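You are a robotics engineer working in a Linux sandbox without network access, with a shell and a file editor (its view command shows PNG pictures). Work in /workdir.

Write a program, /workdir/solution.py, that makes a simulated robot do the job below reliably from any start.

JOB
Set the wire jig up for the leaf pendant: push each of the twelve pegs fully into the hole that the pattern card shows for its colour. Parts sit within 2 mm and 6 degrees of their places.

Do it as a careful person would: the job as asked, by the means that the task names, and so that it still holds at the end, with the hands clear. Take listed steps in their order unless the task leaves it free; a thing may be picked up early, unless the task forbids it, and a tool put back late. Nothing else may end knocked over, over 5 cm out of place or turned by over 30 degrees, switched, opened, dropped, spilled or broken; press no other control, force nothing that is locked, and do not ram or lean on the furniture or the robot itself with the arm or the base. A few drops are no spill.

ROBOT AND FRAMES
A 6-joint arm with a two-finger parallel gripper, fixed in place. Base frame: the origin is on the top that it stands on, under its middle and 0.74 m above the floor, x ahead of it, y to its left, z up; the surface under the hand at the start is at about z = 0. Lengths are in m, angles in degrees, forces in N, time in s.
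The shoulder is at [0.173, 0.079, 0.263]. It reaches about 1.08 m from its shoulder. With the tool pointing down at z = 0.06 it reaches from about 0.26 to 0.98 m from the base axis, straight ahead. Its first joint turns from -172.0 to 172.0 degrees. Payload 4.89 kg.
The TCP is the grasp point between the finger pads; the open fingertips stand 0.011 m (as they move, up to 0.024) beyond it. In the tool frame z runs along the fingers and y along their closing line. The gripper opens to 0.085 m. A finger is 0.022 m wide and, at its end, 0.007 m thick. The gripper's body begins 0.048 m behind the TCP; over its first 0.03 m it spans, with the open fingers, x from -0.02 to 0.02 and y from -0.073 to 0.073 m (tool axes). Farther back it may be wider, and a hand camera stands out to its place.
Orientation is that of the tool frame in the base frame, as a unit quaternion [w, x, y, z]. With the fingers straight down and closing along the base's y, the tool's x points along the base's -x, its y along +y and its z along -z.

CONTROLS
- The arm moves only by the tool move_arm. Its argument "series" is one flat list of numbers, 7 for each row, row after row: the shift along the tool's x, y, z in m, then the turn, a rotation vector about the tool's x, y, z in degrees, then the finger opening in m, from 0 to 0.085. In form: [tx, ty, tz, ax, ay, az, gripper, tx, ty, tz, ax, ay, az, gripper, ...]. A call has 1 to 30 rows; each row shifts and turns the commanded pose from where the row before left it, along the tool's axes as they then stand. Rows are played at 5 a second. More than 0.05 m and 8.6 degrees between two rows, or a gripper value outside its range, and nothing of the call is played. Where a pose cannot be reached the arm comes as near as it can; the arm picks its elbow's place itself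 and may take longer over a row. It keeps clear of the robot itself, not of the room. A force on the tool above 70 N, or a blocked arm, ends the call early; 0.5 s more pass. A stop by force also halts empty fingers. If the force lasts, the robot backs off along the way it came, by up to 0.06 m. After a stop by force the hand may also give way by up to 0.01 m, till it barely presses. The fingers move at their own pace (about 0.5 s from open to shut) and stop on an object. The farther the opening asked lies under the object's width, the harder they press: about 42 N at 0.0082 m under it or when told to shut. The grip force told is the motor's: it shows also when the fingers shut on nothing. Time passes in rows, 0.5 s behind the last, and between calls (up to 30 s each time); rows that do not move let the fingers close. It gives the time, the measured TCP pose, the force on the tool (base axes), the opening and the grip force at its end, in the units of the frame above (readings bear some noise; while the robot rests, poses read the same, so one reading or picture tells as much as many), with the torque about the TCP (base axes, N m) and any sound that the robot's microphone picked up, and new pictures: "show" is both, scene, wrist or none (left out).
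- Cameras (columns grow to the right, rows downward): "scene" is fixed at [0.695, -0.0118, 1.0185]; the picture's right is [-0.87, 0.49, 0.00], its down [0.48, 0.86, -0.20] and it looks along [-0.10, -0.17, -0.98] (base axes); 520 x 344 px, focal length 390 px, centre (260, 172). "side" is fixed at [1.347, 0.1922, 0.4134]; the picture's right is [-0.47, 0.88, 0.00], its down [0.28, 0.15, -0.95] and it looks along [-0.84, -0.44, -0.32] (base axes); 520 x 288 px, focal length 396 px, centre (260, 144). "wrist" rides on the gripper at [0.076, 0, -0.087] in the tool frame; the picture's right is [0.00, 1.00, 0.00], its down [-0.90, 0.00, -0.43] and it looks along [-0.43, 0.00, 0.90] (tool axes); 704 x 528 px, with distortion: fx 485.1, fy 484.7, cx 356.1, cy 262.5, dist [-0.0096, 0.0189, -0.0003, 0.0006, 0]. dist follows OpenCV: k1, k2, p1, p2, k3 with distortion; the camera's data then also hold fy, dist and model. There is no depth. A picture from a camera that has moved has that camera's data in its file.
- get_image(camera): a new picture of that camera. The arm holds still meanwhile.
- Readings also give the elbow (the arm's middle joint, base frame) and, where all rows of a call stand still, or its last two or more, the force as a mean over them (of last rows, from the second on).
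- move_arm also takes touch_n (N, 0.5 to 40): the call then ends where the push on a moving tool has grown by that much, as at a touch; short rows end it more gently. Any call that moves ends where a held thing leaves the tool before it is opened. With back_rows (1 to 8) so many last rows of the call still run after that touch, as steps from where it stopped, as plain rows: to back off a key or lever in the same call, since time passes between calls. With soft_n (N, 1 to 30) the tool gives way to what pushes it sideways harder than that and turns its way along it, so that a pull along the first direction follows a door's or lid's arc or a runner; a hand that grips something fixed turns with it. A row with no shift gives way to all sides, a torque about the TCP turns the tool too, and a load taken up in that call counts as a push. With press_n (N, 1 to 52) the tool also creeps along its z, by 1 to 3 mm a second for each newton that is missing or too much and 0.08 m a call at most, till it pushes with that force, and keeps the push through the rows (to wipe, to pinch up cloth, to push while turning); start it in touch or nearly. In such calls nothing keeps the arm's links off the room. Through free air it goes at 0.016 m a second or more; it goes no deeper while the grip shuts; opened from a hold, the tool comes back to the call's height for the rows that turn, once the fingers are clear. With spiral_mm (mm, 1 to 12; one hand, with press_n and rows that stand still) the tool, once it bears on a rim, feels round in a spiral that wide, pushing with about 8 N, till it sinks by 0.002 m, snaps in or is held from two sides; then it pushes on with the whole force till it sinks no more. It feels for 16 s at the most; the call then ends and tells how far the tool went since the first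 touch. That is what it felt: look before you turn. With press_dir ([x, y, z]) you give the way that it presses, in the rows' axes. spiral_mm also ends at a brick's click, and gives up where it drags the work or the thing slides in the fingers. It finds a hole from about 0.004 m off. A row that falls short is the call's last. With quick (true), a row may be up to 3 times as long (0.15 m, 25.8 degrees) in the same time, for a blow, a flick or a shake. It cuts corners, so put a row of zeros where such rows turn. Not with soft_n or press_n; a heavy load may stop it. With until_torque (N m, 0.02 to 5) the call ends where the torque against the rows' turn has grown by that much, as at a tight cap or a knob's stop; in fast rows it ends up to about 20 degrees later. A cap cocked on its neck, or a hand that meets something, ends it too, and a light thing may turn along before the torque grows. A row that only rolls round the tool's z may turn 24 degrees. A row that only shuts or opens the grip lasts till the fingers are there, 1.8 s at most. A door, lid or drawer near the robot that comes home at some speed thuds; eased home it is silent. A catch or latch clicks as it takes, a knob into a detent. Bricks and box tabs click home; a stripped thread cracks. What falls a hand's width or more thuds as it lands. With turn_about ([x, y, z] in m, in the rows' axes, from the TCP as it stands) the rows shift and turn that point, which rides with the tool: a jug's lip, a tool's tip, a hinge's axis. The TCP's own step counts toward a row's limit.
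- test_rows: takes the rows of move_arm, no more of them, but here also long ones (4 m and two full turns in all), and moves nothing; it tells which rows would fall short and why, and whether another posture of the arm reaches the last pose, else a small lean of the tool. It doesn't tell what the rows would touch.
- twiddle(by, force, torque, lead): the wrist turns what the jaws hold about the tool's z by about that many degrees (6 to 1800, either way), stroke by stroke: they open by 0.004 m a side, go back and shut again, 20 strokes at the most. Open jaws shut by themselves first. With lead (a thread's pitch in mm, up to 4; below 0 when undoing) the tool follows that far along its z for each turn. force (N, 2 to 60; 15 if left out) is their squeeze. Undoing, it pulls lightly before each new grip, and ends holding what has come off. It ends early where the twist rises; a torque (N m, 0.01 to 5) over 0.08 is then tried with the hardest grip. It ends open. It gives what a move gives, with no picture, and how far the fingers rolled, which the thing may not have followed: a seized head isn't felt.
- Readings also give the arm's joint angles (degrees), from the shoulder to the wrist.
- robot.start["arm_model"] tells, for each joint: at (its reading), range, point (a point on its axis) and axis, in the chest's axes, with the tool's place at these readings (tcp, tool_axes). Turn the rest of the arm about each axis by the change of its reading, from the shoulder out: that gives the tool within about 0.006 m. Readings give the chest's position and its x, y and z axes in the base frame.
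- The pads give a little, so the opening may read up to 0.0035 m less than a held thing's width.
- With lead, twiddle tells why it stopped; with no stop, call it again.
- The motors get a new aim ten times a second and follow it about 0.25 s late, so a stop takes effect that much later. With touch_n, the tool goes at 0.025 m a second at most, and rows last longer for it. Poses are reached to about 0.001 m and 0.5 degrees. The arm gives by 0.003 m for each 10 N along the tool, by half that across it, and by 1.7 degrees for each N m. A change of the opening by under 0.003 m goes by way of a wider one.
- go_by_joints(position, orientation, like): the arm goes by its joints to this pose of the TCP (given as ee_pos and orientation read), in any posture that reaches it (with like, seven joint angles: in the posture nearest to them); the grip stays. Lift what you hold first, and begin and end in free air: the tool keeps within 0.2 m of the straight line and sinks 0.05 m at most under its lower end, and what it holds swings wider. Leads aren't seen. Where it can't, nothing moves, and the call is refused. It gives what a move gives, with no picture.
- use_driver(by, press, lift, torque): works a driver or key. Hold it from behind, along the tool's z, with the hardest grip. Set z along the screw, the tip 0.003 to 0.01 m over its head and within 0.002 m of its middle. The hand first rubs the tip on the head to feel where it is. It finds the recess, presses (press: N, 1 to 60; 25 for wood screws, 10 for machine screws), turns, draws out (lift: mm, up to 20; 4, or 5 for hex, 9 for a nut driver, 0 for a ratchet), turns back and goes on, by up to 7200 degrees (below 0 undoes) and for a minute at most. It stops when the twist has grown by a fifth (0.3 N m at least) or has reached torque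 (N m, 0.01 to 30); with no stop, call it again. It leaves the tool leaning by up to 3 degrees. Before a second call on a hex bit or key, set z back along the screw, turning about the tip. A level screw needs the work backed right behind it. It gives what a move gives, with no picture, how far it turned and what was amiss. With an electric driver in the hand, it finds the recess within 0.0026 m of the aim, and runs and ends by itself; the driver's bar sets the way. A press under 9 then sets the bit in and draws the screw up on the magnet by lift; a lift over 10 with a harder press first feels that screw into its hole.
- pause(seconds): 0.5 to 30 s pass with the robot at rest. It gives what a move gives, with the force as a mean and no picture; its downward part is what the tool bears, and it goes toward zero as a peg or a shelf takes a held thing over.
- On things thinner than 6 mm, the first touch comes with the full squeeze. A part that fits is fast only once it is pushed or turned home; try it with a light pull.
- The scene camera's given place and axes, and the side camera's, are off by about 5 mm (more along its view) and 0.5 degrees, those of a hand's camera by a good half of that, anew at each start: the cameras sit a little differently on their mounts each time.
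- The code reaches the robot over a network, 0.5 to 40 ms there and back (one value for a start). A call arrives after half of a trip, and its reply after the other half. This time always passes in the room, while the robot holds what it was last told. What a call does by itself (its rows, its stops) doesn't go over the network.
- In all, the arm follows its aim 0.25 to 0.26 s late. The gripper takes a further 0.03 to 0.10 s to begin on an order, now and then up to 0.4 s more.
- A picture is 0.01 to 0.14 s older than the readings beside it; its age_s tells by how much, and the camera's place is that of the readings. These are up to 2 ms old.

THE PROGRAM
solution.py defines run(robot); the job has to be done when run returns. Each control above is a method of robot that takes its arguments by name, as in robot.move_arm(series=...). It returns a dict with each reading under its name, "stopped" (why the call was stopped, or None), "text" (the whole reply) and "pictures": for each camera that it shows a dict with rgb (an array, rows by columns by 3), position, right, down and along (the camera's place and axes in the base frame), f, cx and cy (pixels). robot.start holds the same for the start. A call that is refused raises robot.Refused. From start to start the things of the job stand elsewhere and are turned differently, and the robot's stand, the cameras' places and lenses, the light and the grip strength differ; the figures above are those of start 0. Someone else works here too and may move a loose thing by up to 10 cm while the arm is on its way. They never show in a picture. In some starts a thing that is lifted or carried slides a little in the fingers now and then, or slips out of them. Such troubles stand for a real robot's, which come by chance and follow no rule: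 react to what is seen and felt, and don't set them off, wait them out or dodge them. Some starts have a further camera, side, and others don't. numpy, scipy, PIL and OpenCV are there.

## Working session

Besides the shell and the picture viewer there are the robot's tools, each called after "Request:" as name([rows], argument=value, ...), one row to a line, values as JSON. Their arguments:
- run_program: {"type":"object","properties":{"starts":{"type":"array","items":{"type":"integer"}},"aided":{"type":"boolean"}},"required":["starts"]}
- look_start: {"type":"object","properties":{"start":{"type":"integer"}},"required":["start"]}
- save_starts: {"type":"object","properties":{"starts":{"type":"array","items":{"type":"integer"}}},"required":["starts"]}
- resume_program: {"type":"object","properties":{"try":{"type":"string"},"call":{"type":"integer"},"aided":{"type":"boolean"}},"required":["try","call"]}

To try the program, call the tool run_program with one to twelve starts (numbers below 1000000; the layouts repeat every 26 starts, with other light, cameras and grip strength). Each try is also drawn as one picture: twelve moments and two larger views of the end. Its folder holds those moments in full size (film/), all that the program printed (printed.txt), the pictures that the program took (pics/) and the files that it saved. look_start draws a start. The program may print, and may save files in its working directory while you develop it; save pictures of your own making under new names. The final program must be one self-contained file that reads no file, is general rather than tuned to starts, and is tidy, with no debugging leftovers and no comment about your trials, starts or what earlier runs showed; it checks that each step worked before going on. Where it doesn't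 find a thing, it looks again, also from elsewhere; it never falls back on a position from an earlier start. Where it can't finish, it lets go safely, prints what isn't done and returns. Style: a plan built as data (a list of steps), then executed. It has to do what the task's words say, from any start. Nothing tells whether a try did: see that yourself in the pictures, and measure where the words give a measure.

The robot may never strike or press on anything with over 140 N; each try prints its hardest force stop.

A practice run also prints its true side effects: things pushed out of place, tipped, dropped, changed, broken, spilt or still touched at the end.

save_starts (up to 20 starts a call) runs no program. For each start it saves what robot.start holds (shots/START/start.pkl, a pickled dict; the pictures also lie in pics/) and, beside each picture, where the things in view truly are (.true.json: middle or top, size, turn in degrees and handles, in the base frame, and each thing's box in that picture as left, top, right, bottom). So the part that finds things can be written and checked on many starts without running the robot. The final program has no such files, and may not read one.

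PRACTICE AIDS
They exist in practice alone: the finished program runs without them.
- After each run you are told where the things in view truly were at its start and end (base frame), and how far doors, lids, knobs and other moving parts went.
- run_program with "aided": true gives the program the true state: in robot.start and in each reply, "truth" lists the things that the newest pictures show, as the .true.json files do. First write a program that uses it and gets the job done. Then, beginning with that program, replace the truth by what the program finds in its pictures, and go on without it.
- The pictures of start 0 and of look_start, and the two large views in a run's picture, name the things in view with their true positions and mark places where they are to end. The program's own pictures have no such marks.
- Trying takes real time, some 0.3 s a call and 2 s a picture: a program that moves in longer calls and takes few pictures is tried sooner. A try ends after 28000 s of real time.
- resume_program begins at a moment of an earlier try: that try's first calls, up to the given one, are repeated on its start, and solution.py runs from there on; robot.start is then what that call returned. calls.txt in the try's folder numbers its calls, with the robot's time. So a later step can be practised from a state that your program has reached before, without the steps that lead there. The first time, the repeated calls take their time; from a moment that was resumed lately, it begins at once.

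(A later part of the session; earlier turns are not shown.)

```bash
cd /workdir; cat src/60_plan.py src/70_arm.py
```

```text
# ---------------------------------------------------------------- choosing poses

def ranked(promise, judge, batch=100):
    """Indices from the best down. judge gives the true scores of a batch, which never exceed their promise."""
    order, waiting = np.argsort(-promise)[:np.isfinite(promise).sum()], []
    for first in range(0, len(order), batch):
        part, rest = order[first:first + batch], order[first + batch:]
        waiting = sorted(waiting + [(score, i) for score, i in zip(judge(part), part) if np.isfinite(score)])
        while waiting and (not len(rest) or waiting[-1][0] >= promise[rest[0]]):
            yield waiting.pop()[1]


def squeeze(gap, ample=5 * MM, least=1.2 * MM):
    """The cost of passing something by a small gap."""
    return np.where(gap < least, np.inf, 0.25 * (np.maximum(ample - gap, 0) / MM) ** 2)


def hold_table(skew):
    """Ways for a head to lie between the pads: its middle and axis in the tool frame, and how firm that is.

    With a skew the axis is that far out of the pads' plane: a small one squares up as the fingers
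    shut, and at a right angle the peg is held by its ends.
    """
    slants = np.radians(np.arange(-170, 181, 10) if abs(skew) < 90 else [0])
    slant, x, z = combinations(slants, np.arange(-15, 15.1, 2.5) * MM, np.arange(10, 34.1, 1.5) * MM)
    sine, cosine = np.sin(np.radians(skew)), np.cos(np.radians(skew))
    centre = np.stack([x, 0 * x - int(skew / 90) * PIN_LENGTH / 2, z], -1)
    axis = np.stack([np.sin(slant) * cosine, 0 * x + sine, np.cos(slant) * cosine], -1)
    line = centre[:, None] + axis[:, None] * np.arange(-9.5, 10)[:, None] * MM
    depth = np.minimum(PAD_HALF - np.abs(line[..., 0]), fingertip(0.03 if abs(skew) == 90 else 0.02) - line[..., 2])
    firmness = np.clip(depth / (4 * MM), 0, 1).sum(-1)
    firm = firmness > (10 if abs(skew) == 90 else 2.5)
    return centre[firm], axis[firm], firmness[firm]


def span(colour, centre, axis):
    """The opening that just lets a peg through that lies like this in the tool frame."""
    along, across = np.abs(axis[..., 1]), norm(axis[..., ::2])
    tip = np.abs(centre[..., 1] + (HEAD_HALF + PIN_LENGTH) * axis[..., 1]) + PIN_RADIUS * across
    return 2 * np.maximum(np.abs(centre[..., 1]) + HEAD_HALF * along + HEAD_RADIUS[colour] * across, tip)


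def squared_up(colour, centre, axis):
    """The peg in the tool frame once the fingers have shut on it."""
    return Peg(colour, centre, axis if abs(axis[1]) > 0.99 else unit(axis * [1, 0, 1]))


def tips_past(centre, direction):
    """How far the fingertips reach past a held peg's middle in a direction of the tool frame."""
    corners = np.array([[x, 0, fingertip(0.02)] for x in (-PAD_HALF, PAD_HALF)])
    return dot(corners - centre[..., None, :], direction[..., None, :]).max(-1)


def headroom(centre, axis):
    """How far the fingertips stay above the plate when a peg held like this is home."""
    return HEAD_HALF - tips_past(centre, axis)


def tool_poses(peg, centre, axis, spin):
    """Tool poses that have the peg at this centre and axis in the hand, spun about the peg's axis."""
    def axes_round(third, hint):
        first = unit(hint - dot(hint, third)[..., None] * third)
        return np.stack([first, np.cross(third, first), third + 0 * first], -1)

    level, rising, _ = axes_round(peg.axis, np.cross(UP, peg.axis) + [1e-4, 0, 0]).T
    t = np.radians(spin)[..., None]
    outside, inside = axes_round(peg.axis, np.cos(t) * level + np.sin(t) * rising), axes_round(axis, np.array([1e-4, 1, 0]))
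    rotation = outside @ np.swapaxes(inside, -1, -2)
    return peg.centre - apply(rotation, centre), rotation


def tip_height(position, rotation, opening):
    """The height of the fingertips' lowest corner."""
    corners = [(x, y * (opening / 2 + 7 * MM), fingertip(opening - GRASP_PLAY[0])) for x in (-PAD_HALF, PAD_HALF) for y in (-1, 1)]
    return carried(position, rotation, np.array(corners))[..., 2].min(-1)


def tool_rotation(yaw, lean=0.0, toward=0.0):
    """The fingers down, the camera looking toward yaw; then leant so that the fingers point toward a heading."""
    ahead = heading(yaw)
    level = np.stack([-ahead, np.cross(UP, ahead), -UP + 0 * ahead], -1)
    return Rotation.from_rotvec(heading(toward - 90) * np.radians(lean)[..., None]).as_matrix() @ level


def raised(pose, height):
    return pose[0] + height * UP, pose[1]


@dataclass
class Grasp:
    pose: tuple
    opening: float
    held: Peg
    direct: bool


class Planner:
    """Chooses poses that the arm can reach without touching anything."""

    def __init__(self, arm, table):
        self.arm, self.kinematics, self.table = arm, arm.kinematics, table

    def finger_room(self, position, rotation, opening, solids):
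        points = finger_points(opening)
        return clearance(solids, carried(position, rotation, points), points[:, 3])

    def body_room(self, position, rotation, solids):
        solids = solids + [Box.spanning(BASE, [-2, -2, -1], [2, 2, 0])]
        return np.minimum(clearance(solids, carried(position, rotation, HAND_SPHERES), HAND_SPHERES[:, 3] + 2 * MM),
                          clearance(solids, arm_spheres(self.kinematics, position, rotation), ARM_RADIUS + 10 * MM))

    def room(self, position, rotation, opening, solids):
        return np.minimum(self.finger_room(position, rotation, opening, solids), self.body_room(position, rotation, solids))

    def wrist_turn(self, position, rotation):
        return np.abs(self.kinematics.joints(position, rotation)[..., 5] - self.kinematics.joints(*self.arm.aim)[5])

    def route(self, goal, held=None):
        """Poses that lead to the goal: straight if that is free, else over the top or by way of the jig's front."""
        start, solids = self.arm.aim, self.table.solids()
        front = self.table.jig.world([0, -0.15, 0.3])
        front = front, self.kinematics.orient(front, -UP, (self.kinematics.joints(*start)[5] + self.kinematics.joints(*goal)[5]) / 2)
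        ways = [[goal]] + [[raised(start, height), raised(goal, height), goal] for height in (0.03, 0.08, 0.16)]
        ways += [[raised(start, height), front, raised(goal, height), goal] for height in (0.0, 0.05, 0.12)]
        for way in ways:
            legs = [self.kinematics.between(a, b, np.linspace(0, 1, 25)) for a, b in zip([start] + way, way)]
            position, rotation = (np.concatenate(parts) for parts in zip(*legs))
            gaps = self.room(position, rotation, self.arm.width, solids)
            if held:
                gaps = np.minimum(gaps, clearance(solids, carried(position, rotation, np.array([held.centre, held.tip])),
                                                  np.array([held.radius + 4 * MM, 6 * MM])))
            margin = gaps.min() - min(gaps[0], gaps[-1], 12 * MM) + 3 * MM
            reachable = self.kinematics.reaches(position, rotation, -3)
            if reachable[np.argmax(reachable):].all() and margin > 0:
                return way
        raise Trouble("there is no free way to the next pose")

    def viewpoints(self, target, pixels, distance, liking):
        """Poses, all turned alike, that show the target at these places of the picture (in focal lengths)."""
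        yaw, lean, toward = combinations(np.arange(0, 360, 15), [0, 12, 25, 38], np.arange(0, 360, 45))
        rotation = tool_rotation(*(self.table.jig.yaw * turned + values[(lean > 0) | (toward == 0)]
                                   for values, turned in ((yaw, 1), (lean, 0), (toward, 1))))
        rays = unit(np.c_[pixels, np.ones(len(pixels))]) @ CAMERA_AXES.T
        eyes = carried(target + 0 * rotation[..., 0], rotation, -distance * rays)
        position = eyes - apply(rotation, CAMERA_PLACE)[:, None]
        rotations = np.broadcast_to(rotation[:, None], position.shape + (3,))
        promise = np.where(self.kinematics.reaches(position, rotations, 2).all(-1), liking(position[:, 0], rotation, eyes), -np.inf)

        def judge(part):
            room = self.room(position[part], rotations[part], FULL_OPENING, self.table.solids()).min(-1)
            return np.where(room > 15 * MM, promise[part], -np.inf)

        for i in ranked(promise, judge, 10):
            return [(place, rotation[i]) for place in position[i]]
        raise Trouble("no pose can be reached that shows the place")

    def overview(self, target, pixel, distance, wanted):
        """The pose nearest to the wanted rotation that shows the target."""
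        return self.viewpoints(target, [pixel], distance, lambda _, rotation, __: np.sum(rotation * wanted, axis=(1, 2)))[0]

    def close_ups(self, peg, used_eyes):
        """Two poses that show the peg and its sides well, and from other directions than before."""
        probes = peg.centre + (peg.radius + 8 * MM) * heading(np.arange(0, 360, 45)) - 2 * MM * UP
        others = [solid for solid in self.table.boxes + self.table.loose + list(self.table.seated.values())
                  if 3 * MM < solid.distance(peg.centre) < 0.06]

        def liking(position, rotation, eyes):
            hidden = np.zeros(eyes.shape[:2] + (len(probes),), bool)
            for solid in others:
                hidden |= solid.hides(eyes[:, :, None], probes)
            score = -60 * hidden.mean((1, 2)) - 0.5 * np.abs(angle(eyes.mean(1) - peg.centre, UP) - 18)
            for eye in used_eyes:
                score += np.minimum(angle(eyes - peg.centre, eye - peg.centre), 25).mean(-1)
            return score - 0.3 * angle(rotation[..., 2], -UP) - 0.03 * self.wrist_turn(position, rotation)

        return self.viewpoints(peg.centre, [(-0.35, -0.12), (0.35, -0.12)], 0.22, liking)

    def workable(self, position, rotation, slack):
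        """Whether the arm reaches the poses, and also the poses above them that it comes from."""
        return self.kinematics.reaches(position, rotation, slack) & self.kinematics.reaches(position + HOVER * UP, rotation, slack)

    def release_pose(self, held, goals):
        """The best tool pose that puts the held peg at one of the goals, and that goal; None if there is none."""
        spins, opening = np.arange(0, 360, 7.5), span(held.colour, held.centre, held.axis) + RELEASE
        position, rotation = (np.concatenate(parts) for parts in zip(*(tool_poses(goal, held.centre, held.axis, spins) for goal in goals)))
        lean = angle(rotation[..., 2], -UP)
        possible = (lean < STEEPEST) & (tip_height(position, rotation, opening) > -2 * MM) & self.workable(position, rotation, 3)
        promise = np.where(possible, -0.004 * self.wrist_turn(position, rotation) - 0.02 * lean - 3 * np.abs(rotation[:, 2, 1]), -np.inf)
        solids = self.table.solids()
        off_the_jig = solids[2:]

        def judge(part):
            pose = position[part], rotation[part]
            room = np.minimum(self.finger_room(*pose, opening, off_the_jig), self.body_room(*pose, solids))
            return promise[part] - squeeze(room, 10 * MM, 2 * MM) / 4

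        for i in ranked(promise, judge, 50):
            return (position[i], rotation[i]), goals[i // len(spins)]
        return None

    def insertion(self, held, seat):
        """The tool pose with the held peg home in its hole; None if it cannot go in as it is held."""
        found = headroom(held.centre, held.axis) > -4 * MM and self.release_pose(held, [seat])
        return found[0] if found else None

    def rests(self, colour):
        """Ways to leave a peg in the open: on its pin, lying so that it can be taken for the jig, or on its head."""
        solids, middle = self.table.solids(), self.table.jig.origin
        places = sorted(self.table.bare, key=lambda p: 0.05 * norm(p - middle) - min(clearance(solids, p[None] + 0.01 * UP), 0.11))
        lying = [Peg(colour, place + HEAD_RADIUS[colour] * UP, heading(swing)) for place in places[:3] for swing in np.arange(0, 360, 30)]
        return ([Peg(colour, place + (HEAD_HALF + PIN_LENGTH) * UP, -UP) for place in places[:3]],
                [peg for peg in lying if self.can_regrasp(peg)] or lying,
                [Peg(colour, place + HEAD_HALF * UP, UP) for place in places[:3]])

    def can_regrasp(self, peg):
        position, rotation = tool_poses(peg, 0.02 * UP, unit(np.array([0.84, 0, 1])), np.array([0, 180]))
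        good = self.workable(position, rotation, 12) & (self.body_room(position, rotation, self.table.solids()) > 4 * MM)
        return good[rotation[:, 2, 2] < 0].all()

    def resting(self, held, rests):
        """The tool pose that sets the held peg down as near to pin-down as the hand can turn it, and the peg there."""
        slant = angle(held.axis, UP)
        goals = rests[int(slant > 35) + int(slant > 145)]
        return self.release_pose(held, goals) if goals else None

    def grasp(self, peg, seat, jitter=0.0):
        """The best way to take the peg: straight on to its seat or, failing that, to an easier place."""
        rests, tried = self.rests(peg.colour), set()
        for skews in [(0,)] + [(skew, -skew) for skew in (15, 30, 45, 90) if abs(peg.tilt - 90) < 20]:
            holds = (np.concatenate(parts) for parts in zip(*map(hold_table, skews)))
            for grasp in self.grasps(peg, *holds, jitter):
                key = tuple(np.r_[grasp.held.centre, grasp.held.axis].round(4))
                if key not in tried and (self.insertion(grasp.held, seat) if grasp.direct else self.resting(grasp.held, rests)):
                    return grasp
                tried.add(key)
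        raise Trouble(f"the fingers cannot get at the {peg.colour} peg")

    def grasps(self, peg, centre, axis, firmness, jitter):
        """Grasps with these holds that touch nothing, the best first."""
        slant, spare = angle(axis, UP), headroom(centre, axis)
        direct = (slant < 51) & (spare > -3 * MM) & (np.abs(axis[:, 1]) < 0.1) & peg.pin_known
        can_lie = (np.abs(slant - 90) < 55) & (tips_past(centre, unit(UP - axis * axis[:, 2:])) < peg.radius + 1 * MM)
        onward = np.where(direct, 0.03 * slant + 0.25 * np.maximum(3 - spare / MM, 0) + 0.5 * (spare < PUSH_ROOM),
                          np.where(can_lie, 11, np.where(slant > 145, 16, np.inf)))
        merit = 3 * np.log(np.minimum(firmness, 14)) - onward - 0.04 * np.abs(centre[:, 0]) / MM
        openings = span(peg.colour, centre, axis).max() + GRASP_PLAY

        hold, spin = combinations(np.flatnonzero(np.isfinite(merit)), np.arange(0, 360, 15))
        position, rotation = tool_poses(peg, centre[hold], axis[hold], spin)
        lean, low = angle(rotation[..., 2], -UP), tip_height(position, rotation, openings[0])
        hold, position, rotation, lean, low = (a[(lean < STEEPEST) & (low > 0.7 * MM)] for a in (hold, position, rotation, lean, low))
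        promise = merit[hold] - 0.03 * lean - 1.4 * squeeze(low, 3 * MM, 0) - 0.003 * self.wrist_turn(position, rotation)
        promise = np.where(self.workable(position, rotation, 2), promise - jitter * np.random.random(len(hold)), -np.inf)
        solids, choice = self.table.solids(but=peg), np.zeros(len(hold), int)

        def judge(part):
            scores = promise[part] - squeeze(self.body_room(position[part], rotation[part], solids))
            free = np.isfinite(scores)
            costs = np.array([squeeze(self.finger_room(position[part[free]], rotation[part[free]], opening, solids))
                              + 0.6 * squeeze(play / 2, 6 * MM) for opening, play in zip(openings, GRASP_PLAY)])
            choice[part[free]] = costs.argmin(0)
            scores[free] -= costs.min(0)
            return scores

        for i in ranked(promise, judge, 200):
            held = squared_up(peg.colour, centre[hold[i]], axis[hold[i]])
            yield Grasp((position[i], rotation[i]), openings[choice[i]], held, direct[hold[i]])


# ---------------------------------------------------------------- moving

class Arm:
    """Moves the tool along straight ways and checks that it got there."""

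    def __init__(self, robot):
        self.robot = robot
        self.kinematics = Kinematics(robot.start)
        self.reading = robot.start
        self.aim = self.pose
        self.opening = min(robot.start["grip_width"], FULL_OPENING)

    @property
    def pose(self):
        w, x, y, z = self.reading["orientation"]
        return np.array(self.reading["ee_pos"], float), Rotation.from_quat([x, y, z, w]).as_matrix()

    @property
    def width(self):
        return self.reading["grip_width"]

    def play(self, rows, **options):
        self.reading = self.robot.move_arm(series=[float(x) for row in rows for x in row], **options)
        if self.reading["stopped"]:
            self.aim = self.pose
        return self.reading["stopped"]

    def still(self, count):
        return [[0.0] * 6 + [self.opening]] * count

    def rows_to(self, goal, step):
        for count in itertools.count(max(1, int(np.ceil(norm(goal[0] - self.aim[0]) / step)))):
            places, turns = self.kinematics.between(self.aim, goal, np.linspace(0, 1, count + 1))
            before = np.swapaxes(turns[:-1], 1, 2)
            rotations = Rotation.from_matrix(before @ turns[1:]).as_rotvec(degrees=True)
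            if norm(rotations).max() < 8.2:
                return np.c_[apply(before, np.diff(places, axis=0)), rotations, np.full(count, self.opening)].tolist()

    def move(self, *goals, step=0.04, show="none", **options):
        """Through the goals in turn. With touch_n the result tells whether the tool met something."""
        rows = []
        for goal in goals:
            rows += self.rows_to(goal, step)
            self.aim = goal
        rows += self.still(1 if show == "none" else 2)
        for first in range(0, len(rows), 30):
            stopped = self.play(rows[first:first + 30], show=show if first + 30 >= len(rows) else "none", **options)
            if stopped and "touch_n" in options:
                return True
            if stopped:
                raise Trouble(f"the arm stopped: {stopped}")
        position, rotation = self.pose
        short, askew = norm(position - self.aim[0]), Rotation.from_matrix(rotation.T @ self.aim[1]).magnitude()
        if short > 2.5 * MM or askew > 0.015:
            self.aim = self.pose
        if short > 12 * MM or askew > 0.07:
            raise Trouble("the arm fell short of its goal")
        return False

    def shift(self, offset, **options):
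        return self.move((self.aim[0] + offset, self.aim[1]), **options)

    def press(self, force, **options):
        """Push straight down, however the tool leans."""
        self.play(self.still(3), press_n=force, press_dir=(-self.aim[1][2]).tolist(), **options)
        self.aim = self.pose

    def grip(self, opening):
        self.opening = float(np.clip(opening, 0, FULL_OPENING))
        self.play(self.still(2))
```

```bash
cd /workdir; cat src/80_job.py src/90_run.py; cat dev.py
```

```text
# ---------------------------------------------------------------- the job

class Job:
    """The steps that a plan can name. Each one checks its own result and raises Trouble if it failed."""

    def __init__(self, robot):
        self.robot, self.arm = robot, Arm(robot)
        self.table = self.planner = self.optics = None
        self.pattern = {}
        self.held = None
        self.setbacks = []
        self.surveyed = False

    # ---- looking

    def go(self, goal, **options):
        self.arm.move(*self.planner.route(goal, self.held), **options)

    def photograph(self, pose):
        self.go(pose, show="wrist")
        return self.arm.reading["pictures"]["wrist"]

    def look(self, pose=None):
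        """The hand camera's view from a pose, or from where the arm is."""
        if pose:
            picture = self.photograph(pose)
        else:
            picture = (self.arm.reading["pictures"] or self.robot.get_image(camera="wrist")["pictures"])["wrist"]
        return HandView(picture, self.arm.width, self.optics)

    def overview(self, place, pixel, distance, yaw=0.0, lean=0.0):
        """A pose that shows a place of the jig's frame, looking toward the card unless turned by yaw."""
        jig = self.table.jig
        ahead = np.array(jig.yaw + 90.0 + yaw)
        return self.planner.overview(jig.world(place), pixel, distance, tool_rotation(ahead, np.array(lean), ahead))

    def locate_jig(self, attempt):
        """Find the jig with the fixed camera, then measure it and the hand camera together."""
        self.arm.opening = FULL_OPENING
        self.arm.shift(max(0.34 - self.arm.aim[0][2], 0.0) * UP)
        if attempt:
            aside = turn(UP, 30 * attempt * (-1) ** attempt)
            self.arm.move((aside @ self.arm.aim[0], aside @ self.arm.aim[1]))
        jig, score = search_jig(View(self.robot.get_image(camera="scene")["pictures"]["scene"]))
        if score < 0.6:
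            raise Trouble("the jig is not in view")
        self.table = Table(jig)
        self.planner = Planner(self.arm, self.table)
        pictures, guesses = [], []
        for side, yaw, lean in [(-0.25, 0, 0), (0, 90, 0), (0, -90, 0), (0, -20, 12), (0.25, 0, 0)]:
            pictures.append(self.photograph(self.overview([0, 0, PLATE_TOP], (side, -0.17), 0.31, yaw, lean)))
            guess, score = refine_jig(View(pictures[-1]), guesses[0] if guesses else jig)
            if score < 0.5:
                raise Trouble("the jig is not where the fixed camera showed it")
            guesses.append(guess)
        self.table.jig, mount = calibrate([View(picture) for picture in pictures], guesses)
        self.optics = measure_optics(pictures[0], self.table.jig, mount)

    def read_pattern(self, attempt):
        place = [0.05 * attempt * (-1) ** attempt, 0.21, 0.13]
        card, pattern = read_card(self.look(self.overview(place, (0, -0.16), 0.43 + 0.015 * attempt, lean=25)), self.table.jig)
        self.table.card = card
        if len(pattern) != PEG_COUNT:
            raise Trouble(f"the card shows {len(pattern)} marks")
        self.pattern = pattern

    def survey(self, attempt):
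        """Look over the table for pegs and for what may be in the way; each further attempt looks wider."""
        self.arm.opening = FULL_OPENING
        spread, yaw = 1 + 0.2 * min(attempt, 3), 25 * attempt * (-1) ** attempt % 180
        places = [(0.24, -0.13), (0.26, 0.05), (0, 0.05), (-0.24, 0.05), (-0.24, -0.13), (0, -0.13)]
        views = [self.look(self.overview([u * spread, min(v, v * spread), 0], (0, -0.19), 0.38, yaw)) for u, v in places]
        self.table.note_holders(views)
        self.table.reels = find_reels(views, self.table.card) or self.table.reels
        self.table.note_bare_places(views)
        self.table.note_pegs(views, self.table.jig.origin, 0.45 * spread)
        self.surveyed = True

    def setbacks_at(self, peg):
        return sum(norm(place - peg.centre) < 15 * MM for place in self.setbacks)

    def choose(self, colour, attempt):
        """The loose peg of this colour that promises the least trouble; one on the jig goes first."""
        for widening in range(3):
            pegs = [peg for peg in self.table.loose if peg.colour == colour]
            if pegs and self.surveyed and (widening or min(map(self.setbacks_at, pegs)) < 2):
                return min(pegs, key=lambda peg: 2 * self.setbacks_at(peg) + 2 * peg.misfit + (20 < peg.tilt < 170) + (peg.support < 1.5)
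                           - 2 * (floor_under(peg.centre, self.table.boxes) == PLATE_TOP))
            self.survey(widening + attempt // 2)
        raise Trouble(f"no loose {colour} peg can be found")

    def measure(self, peg):
        """The peg as close views show it, with more views for as long as it is in doubt."""
        self.arm.opening = FULL_OPENING
        views, found = [], []
        for _ in range(3):
            views += [self.look(pose) for pose in self.planner.close_ups(peg, [view.camera.origin for view in views])]
            self.table.note_holders(views)
            found = [new for new in self.table.note_pegs(views, peg.centre, 0.09)
                     if new.colour == peg.colour and norm(new.centre - peg.centre) < 25 * MM and new.support > 1.2]
            if found:
                peg = min(found, key=lambda new: norm(new.centre - peg.centre))
                leaning = 1 < peg.tilt % 90 < 89
                if peg.pin_known and peg.misfit < 0.4 and (len(views) > 2 or not leaning):
                    return peg
            elif len(views) > 2:
                break
        if found and peg.misfit < 0.55:
            return peg
        self.table.loose = [other for other in self.table.loose if other is not peg]
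        self.surveyed = False
        raise Trouble(f"the {peg.colour} peg is not where it was seen")

    # ---- handling

    def confirm(self, peg, view):
        """How far the peg is from where it was measured, if this view shows it; it must not have been moved."""
        seen = refit([view], peg, (1, 1, 0, 0, 0), self.table.boxes, stiffness=3)
        if seen.support > 0.4 and (seen.misfit > 0.65 or norm(seen.centre - peg.centre) > 3 * MM):
            self.surveyed = False
            raise Trouble(f"the {peg.colour} peg has moved")
        return (seen.centre - peg.centre) * (seen.support > 0.7)

    def take(self, peg, grasp):
        self.arm.opening = grasp.opening
        view = self.look(raised(grasp.pose, HOVER))
        for _ in range(3):
            offset = self.confirm(peg, view)
            way = grasp.pose[0] + offset - view.tool.origin
            if norm(way) < 0.8 * MM:
                break
            if self.arm.shift(way, step=4 * MM, touch_n=5, show="wrist"):
                if self.arm.pose[0][2] > grasp.pose[0][2] + 3 * MM:
                    raise Trouble(f"the fingers met something beside the {peg.colour} peg")
                grasp = replace(grasp, pose=raised(grasp.pose, self.arm.pose[0][2] + 1 * MM - grasp.pose[0][2]))
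            view = self.look()
        self.arm.grip(0)
        widest = 2 * peg.radius + 2.5 * MM if grasp.direct else grasp.opening - 3 * MM
        if not 2 * peg.radius - 4 * MM < self.arm.width < widest:
            self.arm.grip(grasp.opening)
            self.surveyed = False
            raise Trouble(f"the fingers did not shut on the {peg.colour} peg")
        centre = view.tool.local(peg.centre + offset)
        self.held = replace(grasp.held, centre=np.array([centre[0], grasp.held.centre[1], centre[2]]))
        self.table.loose.remove(peg)
        self.arm.shift(HOVER * UP, step=0.02)
        self.check_grip()

    def check_grip(self):
        if self.arm.width < 2 * self.held.radius - 4.5 * MM:
            raise Trouble(f"the {self.held.colour} peg slipped out of the fingers")

    def let_go(self):
        self.arm.grip(self.arm.width + RELEASE)
        self.held = None

    def set_down(self):
        """Leave the held peg in the open, turned as near to pin-down as can be."""
        found = self.planner.resting(self.held, self.planner.rests(self.held.colour))
        if not found:
            raise Trouble("there is no place to set the peg down")
        pose, peg = found
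        self.go(raised(pose, HOVER))
        self.check_grip()
        self.arm.move(raised(pose, 15 * MM), step=0.01, touch_n=3) or self.arm.move(raised(pose, -6 * MM), step=1.5 * MM, touch_n=3)
        self.check_grip()
        self.let_go()
        self.table.loose.append(peg)
        self.arm.shift(HOVER * UP, step=0.02)
        return peg

    def feel_for_hole(self, seat):
        """Bring the pin over its hole and into it. Gives the pose in which the peg is home."""
        pose = self.planner.insertion(self.held, seat)
        if pose is None:
            raise Trouble("the peg cannot be put in as it is held")
        if norm(self.arm.aim[0] - pose[0]) > 25 * MM:
            self.go(raised(pose, 0.7 * HOVER))
        if self.arm.move(raised(pose, PIN_LENGTH + 5 * MM), step=5 * MM, touch_n=4, show="wrist"):
            self.arm.shift(6 * MM * UP, show="wrist")
        self.check_grip()
        view = self.look()
        self.held = refit([view.in_hand()], self.held, (1, 0, 1, 0, 0), [], stiffness=np.array([6, 0, 0.5, 0, 0]))
        pose = seat.tip - view.tool.axes @ self.held.tip, view.tool.axes
        way = pose[0] - view.tool.origin
        room = headroom(self.held.centre, self.held.axis)
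        end = -3 * MM if room > PUSH_ROOM else PUSH_ROOM - room
        self.arm.shift(way + (PIN_LENGTH + 2 * MM) * UP)
        touched = self.arm.shift((end - PIN_LENGTH - 2 * MM) * UP, step=1.5 * MM, touch_n=4)
        if touched and self.arm.pose[0][2] > pose[0][2] + max(end + 1 * MM, PIN_LENGTH / 2):
            self.arm.press(12, spiral_mm=5)
        self.check_grip()
        return self.arm.pose[0][2] < pose[0][2] + max(end + 2 * MM, PIN_LENGTH / 2), room > PUSH_ROOM

    def insert(self, seat):
        """Push the held peg home, with the fingertips afterwards if the grasp leaves no room for that."""
        for _ in range(3):
            entered, can_push = self.feel_for_hole(seat)
            if entered:
                break
            self.arm.shift(8 * MM * UP)
        else:
            raise Trouble("the pin does not find its hole")
        if can_push:
            self.arm.press(PUSH)
        self.let_go()
        self.surveyed, surveyed = False, self.surveyed
        self.arm.shift(HOVER * UP, step=0.02, show="wrist")
        if not self.is_home(seat, [self.look()], 4 * MM):
            raise Trouble(f"the {seat.colour} peg does not stand in its hole")
        if not can_push:
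            self.push_on_top(seat)
        self.surveyed = surveyed

    def push_on_top(self, seat):
        pose = self.planner.insertion(Peg(seat.colour, (fingertip(0) + HEAD_HALF) * UP, UP), seat)
        if pose is None:
            raise Trouble("the top of the peg cannot be reached")
        self.arm.opening = 0.0
        self.go(raised(pose, 25 * MM))
        self.arm.move(raised(pose, -4 * MM), step=3 * MM, touch_n=4)
        self.arm.press(PUSH)
        proud = self.arm.pose[0][2] - pose[0][2]
        self.arm.shift(HOVER * UP, step=0.02)
        if abs(proud) > 3 * MM:
            raise Trouble(f"the {seat.colour} peg does not go home")

    def is_home(self, seat, views, tolerance):
        """Whether the peg stands in its hole; where the views leave a doubt, closer ones decide."""
        for closer in range(3):
            if closer:
                self.arm.opening = FULL_OPENING
                views = views[-2:] * (closer > 1) + [self.look(pose) for pose in self.planner.close_ups(seat, [v.camera.origin for v in views])]
            seen = refit(views, seat, (len(views) > 1, len(views) > 1, 1, 0, 0), self.table.boxes)
            upside_down = (pin_contrast(replace(seen, axis=UP), views, []) or 0) > 0.2
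            if seen.support > 0.6 * len(views) and seen.misfit < 0.5 and norm(seen.centre - seat.centre) < tolerance and not upside_down:
                return True
        return False

    # ---- steps

    def set_peg(self, attempt, hole, colour):
        seat = self.table.seat(hole, colour)
        peg = self.choose(colour, attempt)
        if any(other is not peg and other.distance(seat.centre) < seat.radius + 3 * MM for other in self.table.loose):
            raise Trouble("another peg lies over the hole")
        for _ in range(4):
            setbacks = self.setbacks_at(peg)
            self.setbacks.append(peg.centre)
            peg = self.measure(peg)
            grasp = self.planner.grasp(peg, seat, jitter=min(setbacks, 3))
            self.take(peg, grasp)
            self.setbacks.pop()
            if grasp.direct:
                self.insert(seat)
                self.table.seated[hole] = seat
                return
            peg = self.set_down()
        raise Trouble(f"the {colour} peg cannot be turned pin-down")

    def inspect(self, attempt):
        """Look at every peg that was set; one that is not home counts as loose again."""
        self.arm.opening = FULL_OPENING
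        views = [self.look(self.overview([0, 0, PLATE_TOP], (side, -0.17), 0.26 + 0.02 * attempt)) for side in (-0.25, 0.25)]
        for hole, seat in list(self.table.seated.items()):
            if not self.is_home(seat, views, 2 * MM):
                del self.table.seated[hole]
                self.surveyed = False

    def stand_clear(self, attempt):
        self.arm.opening = FULL_OPENING
        self.go(self.overview([0, -0.12, 0], (0, -0.17), 0.38 + 0.03 * attempt))

    def recover(self):
        """After trouble: lift the hand clear and leave whatever it holds in the open."""
        if self.held and self.arm.width < 2 * self.held.radius - 4.5 * MM:
            self.held, self.surveyed = None, False
        try:
            self.arm.shift(max(0.11 - self.arm.pose[0][2], 0.0) * UP, step=0.02)
            if self.held:
                self.set_down()
        except Trouble:
            self.surveyed = False
            if self.held and self.arm.width > 2 * self.held.radius - 4.5 * MM:
                self.arm.shift(-self.arm.pose[0][2] * UP, step=4 * MM, touch_n=3)
                self.let_go()
                self.arm.shift(HOVER * UP, step=0.02)
            self.held = None


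# ---------------------------------------------------------------- the plan

@dataclass
class Step:
    action: str
    arguments: tuple = ()
    tries: int = 2

    def __str__(self):
        return " ".join([self.action.replace("_", " "), *self.arguments])


PREPARATION = [Step("locate_jig", tries=4), Step("read_pattern", tries=4), Step("survey")]
ENDING = [Step("stand_clear")]


def setting_plan(job):
    """A step for each hole that is still empty, the big pegs first, and then a look at them all."""
    empty = [(hole, colour) for hole, colour in job.pattern.items() if hole not in job.table.seated]
    empty.sort(key=lambda mark: -HEAD_RADIUS[mark[1]])
    return [Step("set_peg", mark) for mark in empty] + [Step("inspect")]


def perform(job, step, earlier_tries=0):
    """Try one step until it works or its tries are used up."""
    for attempt in range(earlier_tries, earlier_tries + step.tries):
        try:
            getattr(job, step.action)(attempt, *step.arguments)
            return True
        except (Trouble, job.robot.Refused) as trouble:
            print(f"{step}: {trouble}")
        try:
            job.recover()
        except (Trouble, job.robot.Refused) as trouble:
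            print(f"getting clear: {trouble}")
    return False


def run(robot):
    job = Job(robot)
    if not all(perform(job, step) for step in PREPARATION):
        print("Not done: no peg is set, for the jig, the card or the table could not be made out.")
        return
    for round_number in range(ROUNDS):
        results = [perform(job, step, 2 * round_number * (step.action == "set_peg")) for step in setting_plan(job)]
        empty = [f"{colour} in {hole}" for hole, colour in job.pattern.items() if hole not in job.table.seated]
        if results[-1] and not empty:
            break
    for step in ENDING:
        perform(job, step)
    print(f"Not done: {', '.join(empty)}." if empty else f"All {PEG_COUNT} pegs are home.")
import pickle,json,time,sys,glob,os
exec(''.join(open(f).read() for f in sorted(glob.glob('/workdir/src/[0-9]*.py'))))
np.set_printoptions(suppress=True,linewidth=200,precision=3)
def sheet(ims,out,cols,sc=1):
    ims=[cv2.resize(np.clip(i,0,255).astype(np.uint8),None,fx=sc,fy=sc,interpolation=cv2.INTER_CUBIC if sc>1 else cv2.INTER_AREA) if sc!=1 else np.clip(i,0,255).astype(np.uint8) for i in ims]
    H=max(i.shape[0] for i in ims);W=max(i.shape[1] for i in ims);rows=(len(ims)+cols-1)//cols
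    M=np.zeros((rows*H,cols*W,3),np.uint8)
    for k,i in enumerate(ims): M[k//cols*H:k//cols*H+i.shape[0],k%cols*W:k%cols*W+i.shape[1]]=i if i.ndim==3 else i[...,None]
    cv2.imwrite(out,M[:,:,::-1])
def crop(im,px,h):
    return cv2.getRectSubPix(im,(2*h,2*h),(float(px[0]),float(px[1])))
STARTS=[2,3,4,6,12,16,22,25]
def load(s):
    L=pickle.load(open(f'/workdir/runs/007_start{s}/log.pkl','rb'))
    o,y,m=pickle.load(open('/workdir/cal.pkl','rb'))[s]
    jig=Frame.level(o[0],o[1],y); items=[];T={};opt=measure_optics([r for t,r in L if t=='survey'][5]['pictures']['wrist'],jig,m)
    for t,r in L:
        if t=='cal': continue
        for x in r['truth']: T[(x['name'],tuple(x['centre']))]=x
        if t=='start': continue
        v=HandView(r['pictures']['wrist'],0.085,opt);items.append((t,v))
    return jig,m,items,list(T.values())
def world(s):
    jig,m,items,T=load(s)
    S=[v for t,v in items if t=='survey']
    card,pat=read_card([v for t,v in items if t=='card'][0],jig)
    boxes=[Box.spanning(jig,[*PLATE[0],0],[*PLATE[1],PLATE_TOP]),Box.spanning(jig,[*BOARD[0],0],[*BOARD[1],BOARD_TOP]),card]+find_holders(S,jig)
    return jig,items,[x for x in T if 'jig peg' in x['name']],boxes
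def draw(v,pegs):
    im=np.ascontiguousarray(v.rgb.astype(np.uint8))
    for p in pegs:
        for q in v.project(outline(p.centre,p.axis,p.radius,v.camera.origin)): cv2.circle(im,(int(q[0]*16),int(q[1]*16)),12,(255,255,255),-1,cv2.LINE_AA,4)
        q=v.project(p.tip);cv2.circle(im,(int(q[0]*16),int(q[1]*16)),32,(255,0,255),-1,cv2.LINE_AA,4)
    return im
def compare(p,T):
    c=p.centre+5.5*MM*p.axis
    x=min([x for x in T if p.colour in x['name']],key=lambda x:norm(np.array(x['centre'])-c))
    return x,(c-x['centre'])*1000,p.tilt-x['tilt']
from PIL import Image
class Run:
    def __init__(s,name):
        s.dir=f'/workdir/runs/{name}';s.L=L=pickle.load(open(s.dir+'/log.pkl','rb'))
        s.jig=Frame.level(*L['jig'][0][:2],L['jig'][1]);s.opt=Optics(*L['optics'])
        s.boxes=[Box(Frame(o,a),h) for o,a,h in L['boxes']]
        s.files=dict(zip([n for n,m in L['meta'].items() if 'wrist' in m],[f for f in sorted(glob.glob(s.dir+'/pics/*_wrist.png'),key=lambda f:int(os.path.basename(f).split('_')[0])) if not f.endswith('/000_wrist.png')]))
    def view(s,n):
        p=dict(s.L['meta'][n]['wrist']);p['rgb']=np.array(Image.open(s.files[n]).convert('RGB'))
        return HandView(p,s.L['width'][n] or 0.085,s.opt)
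```

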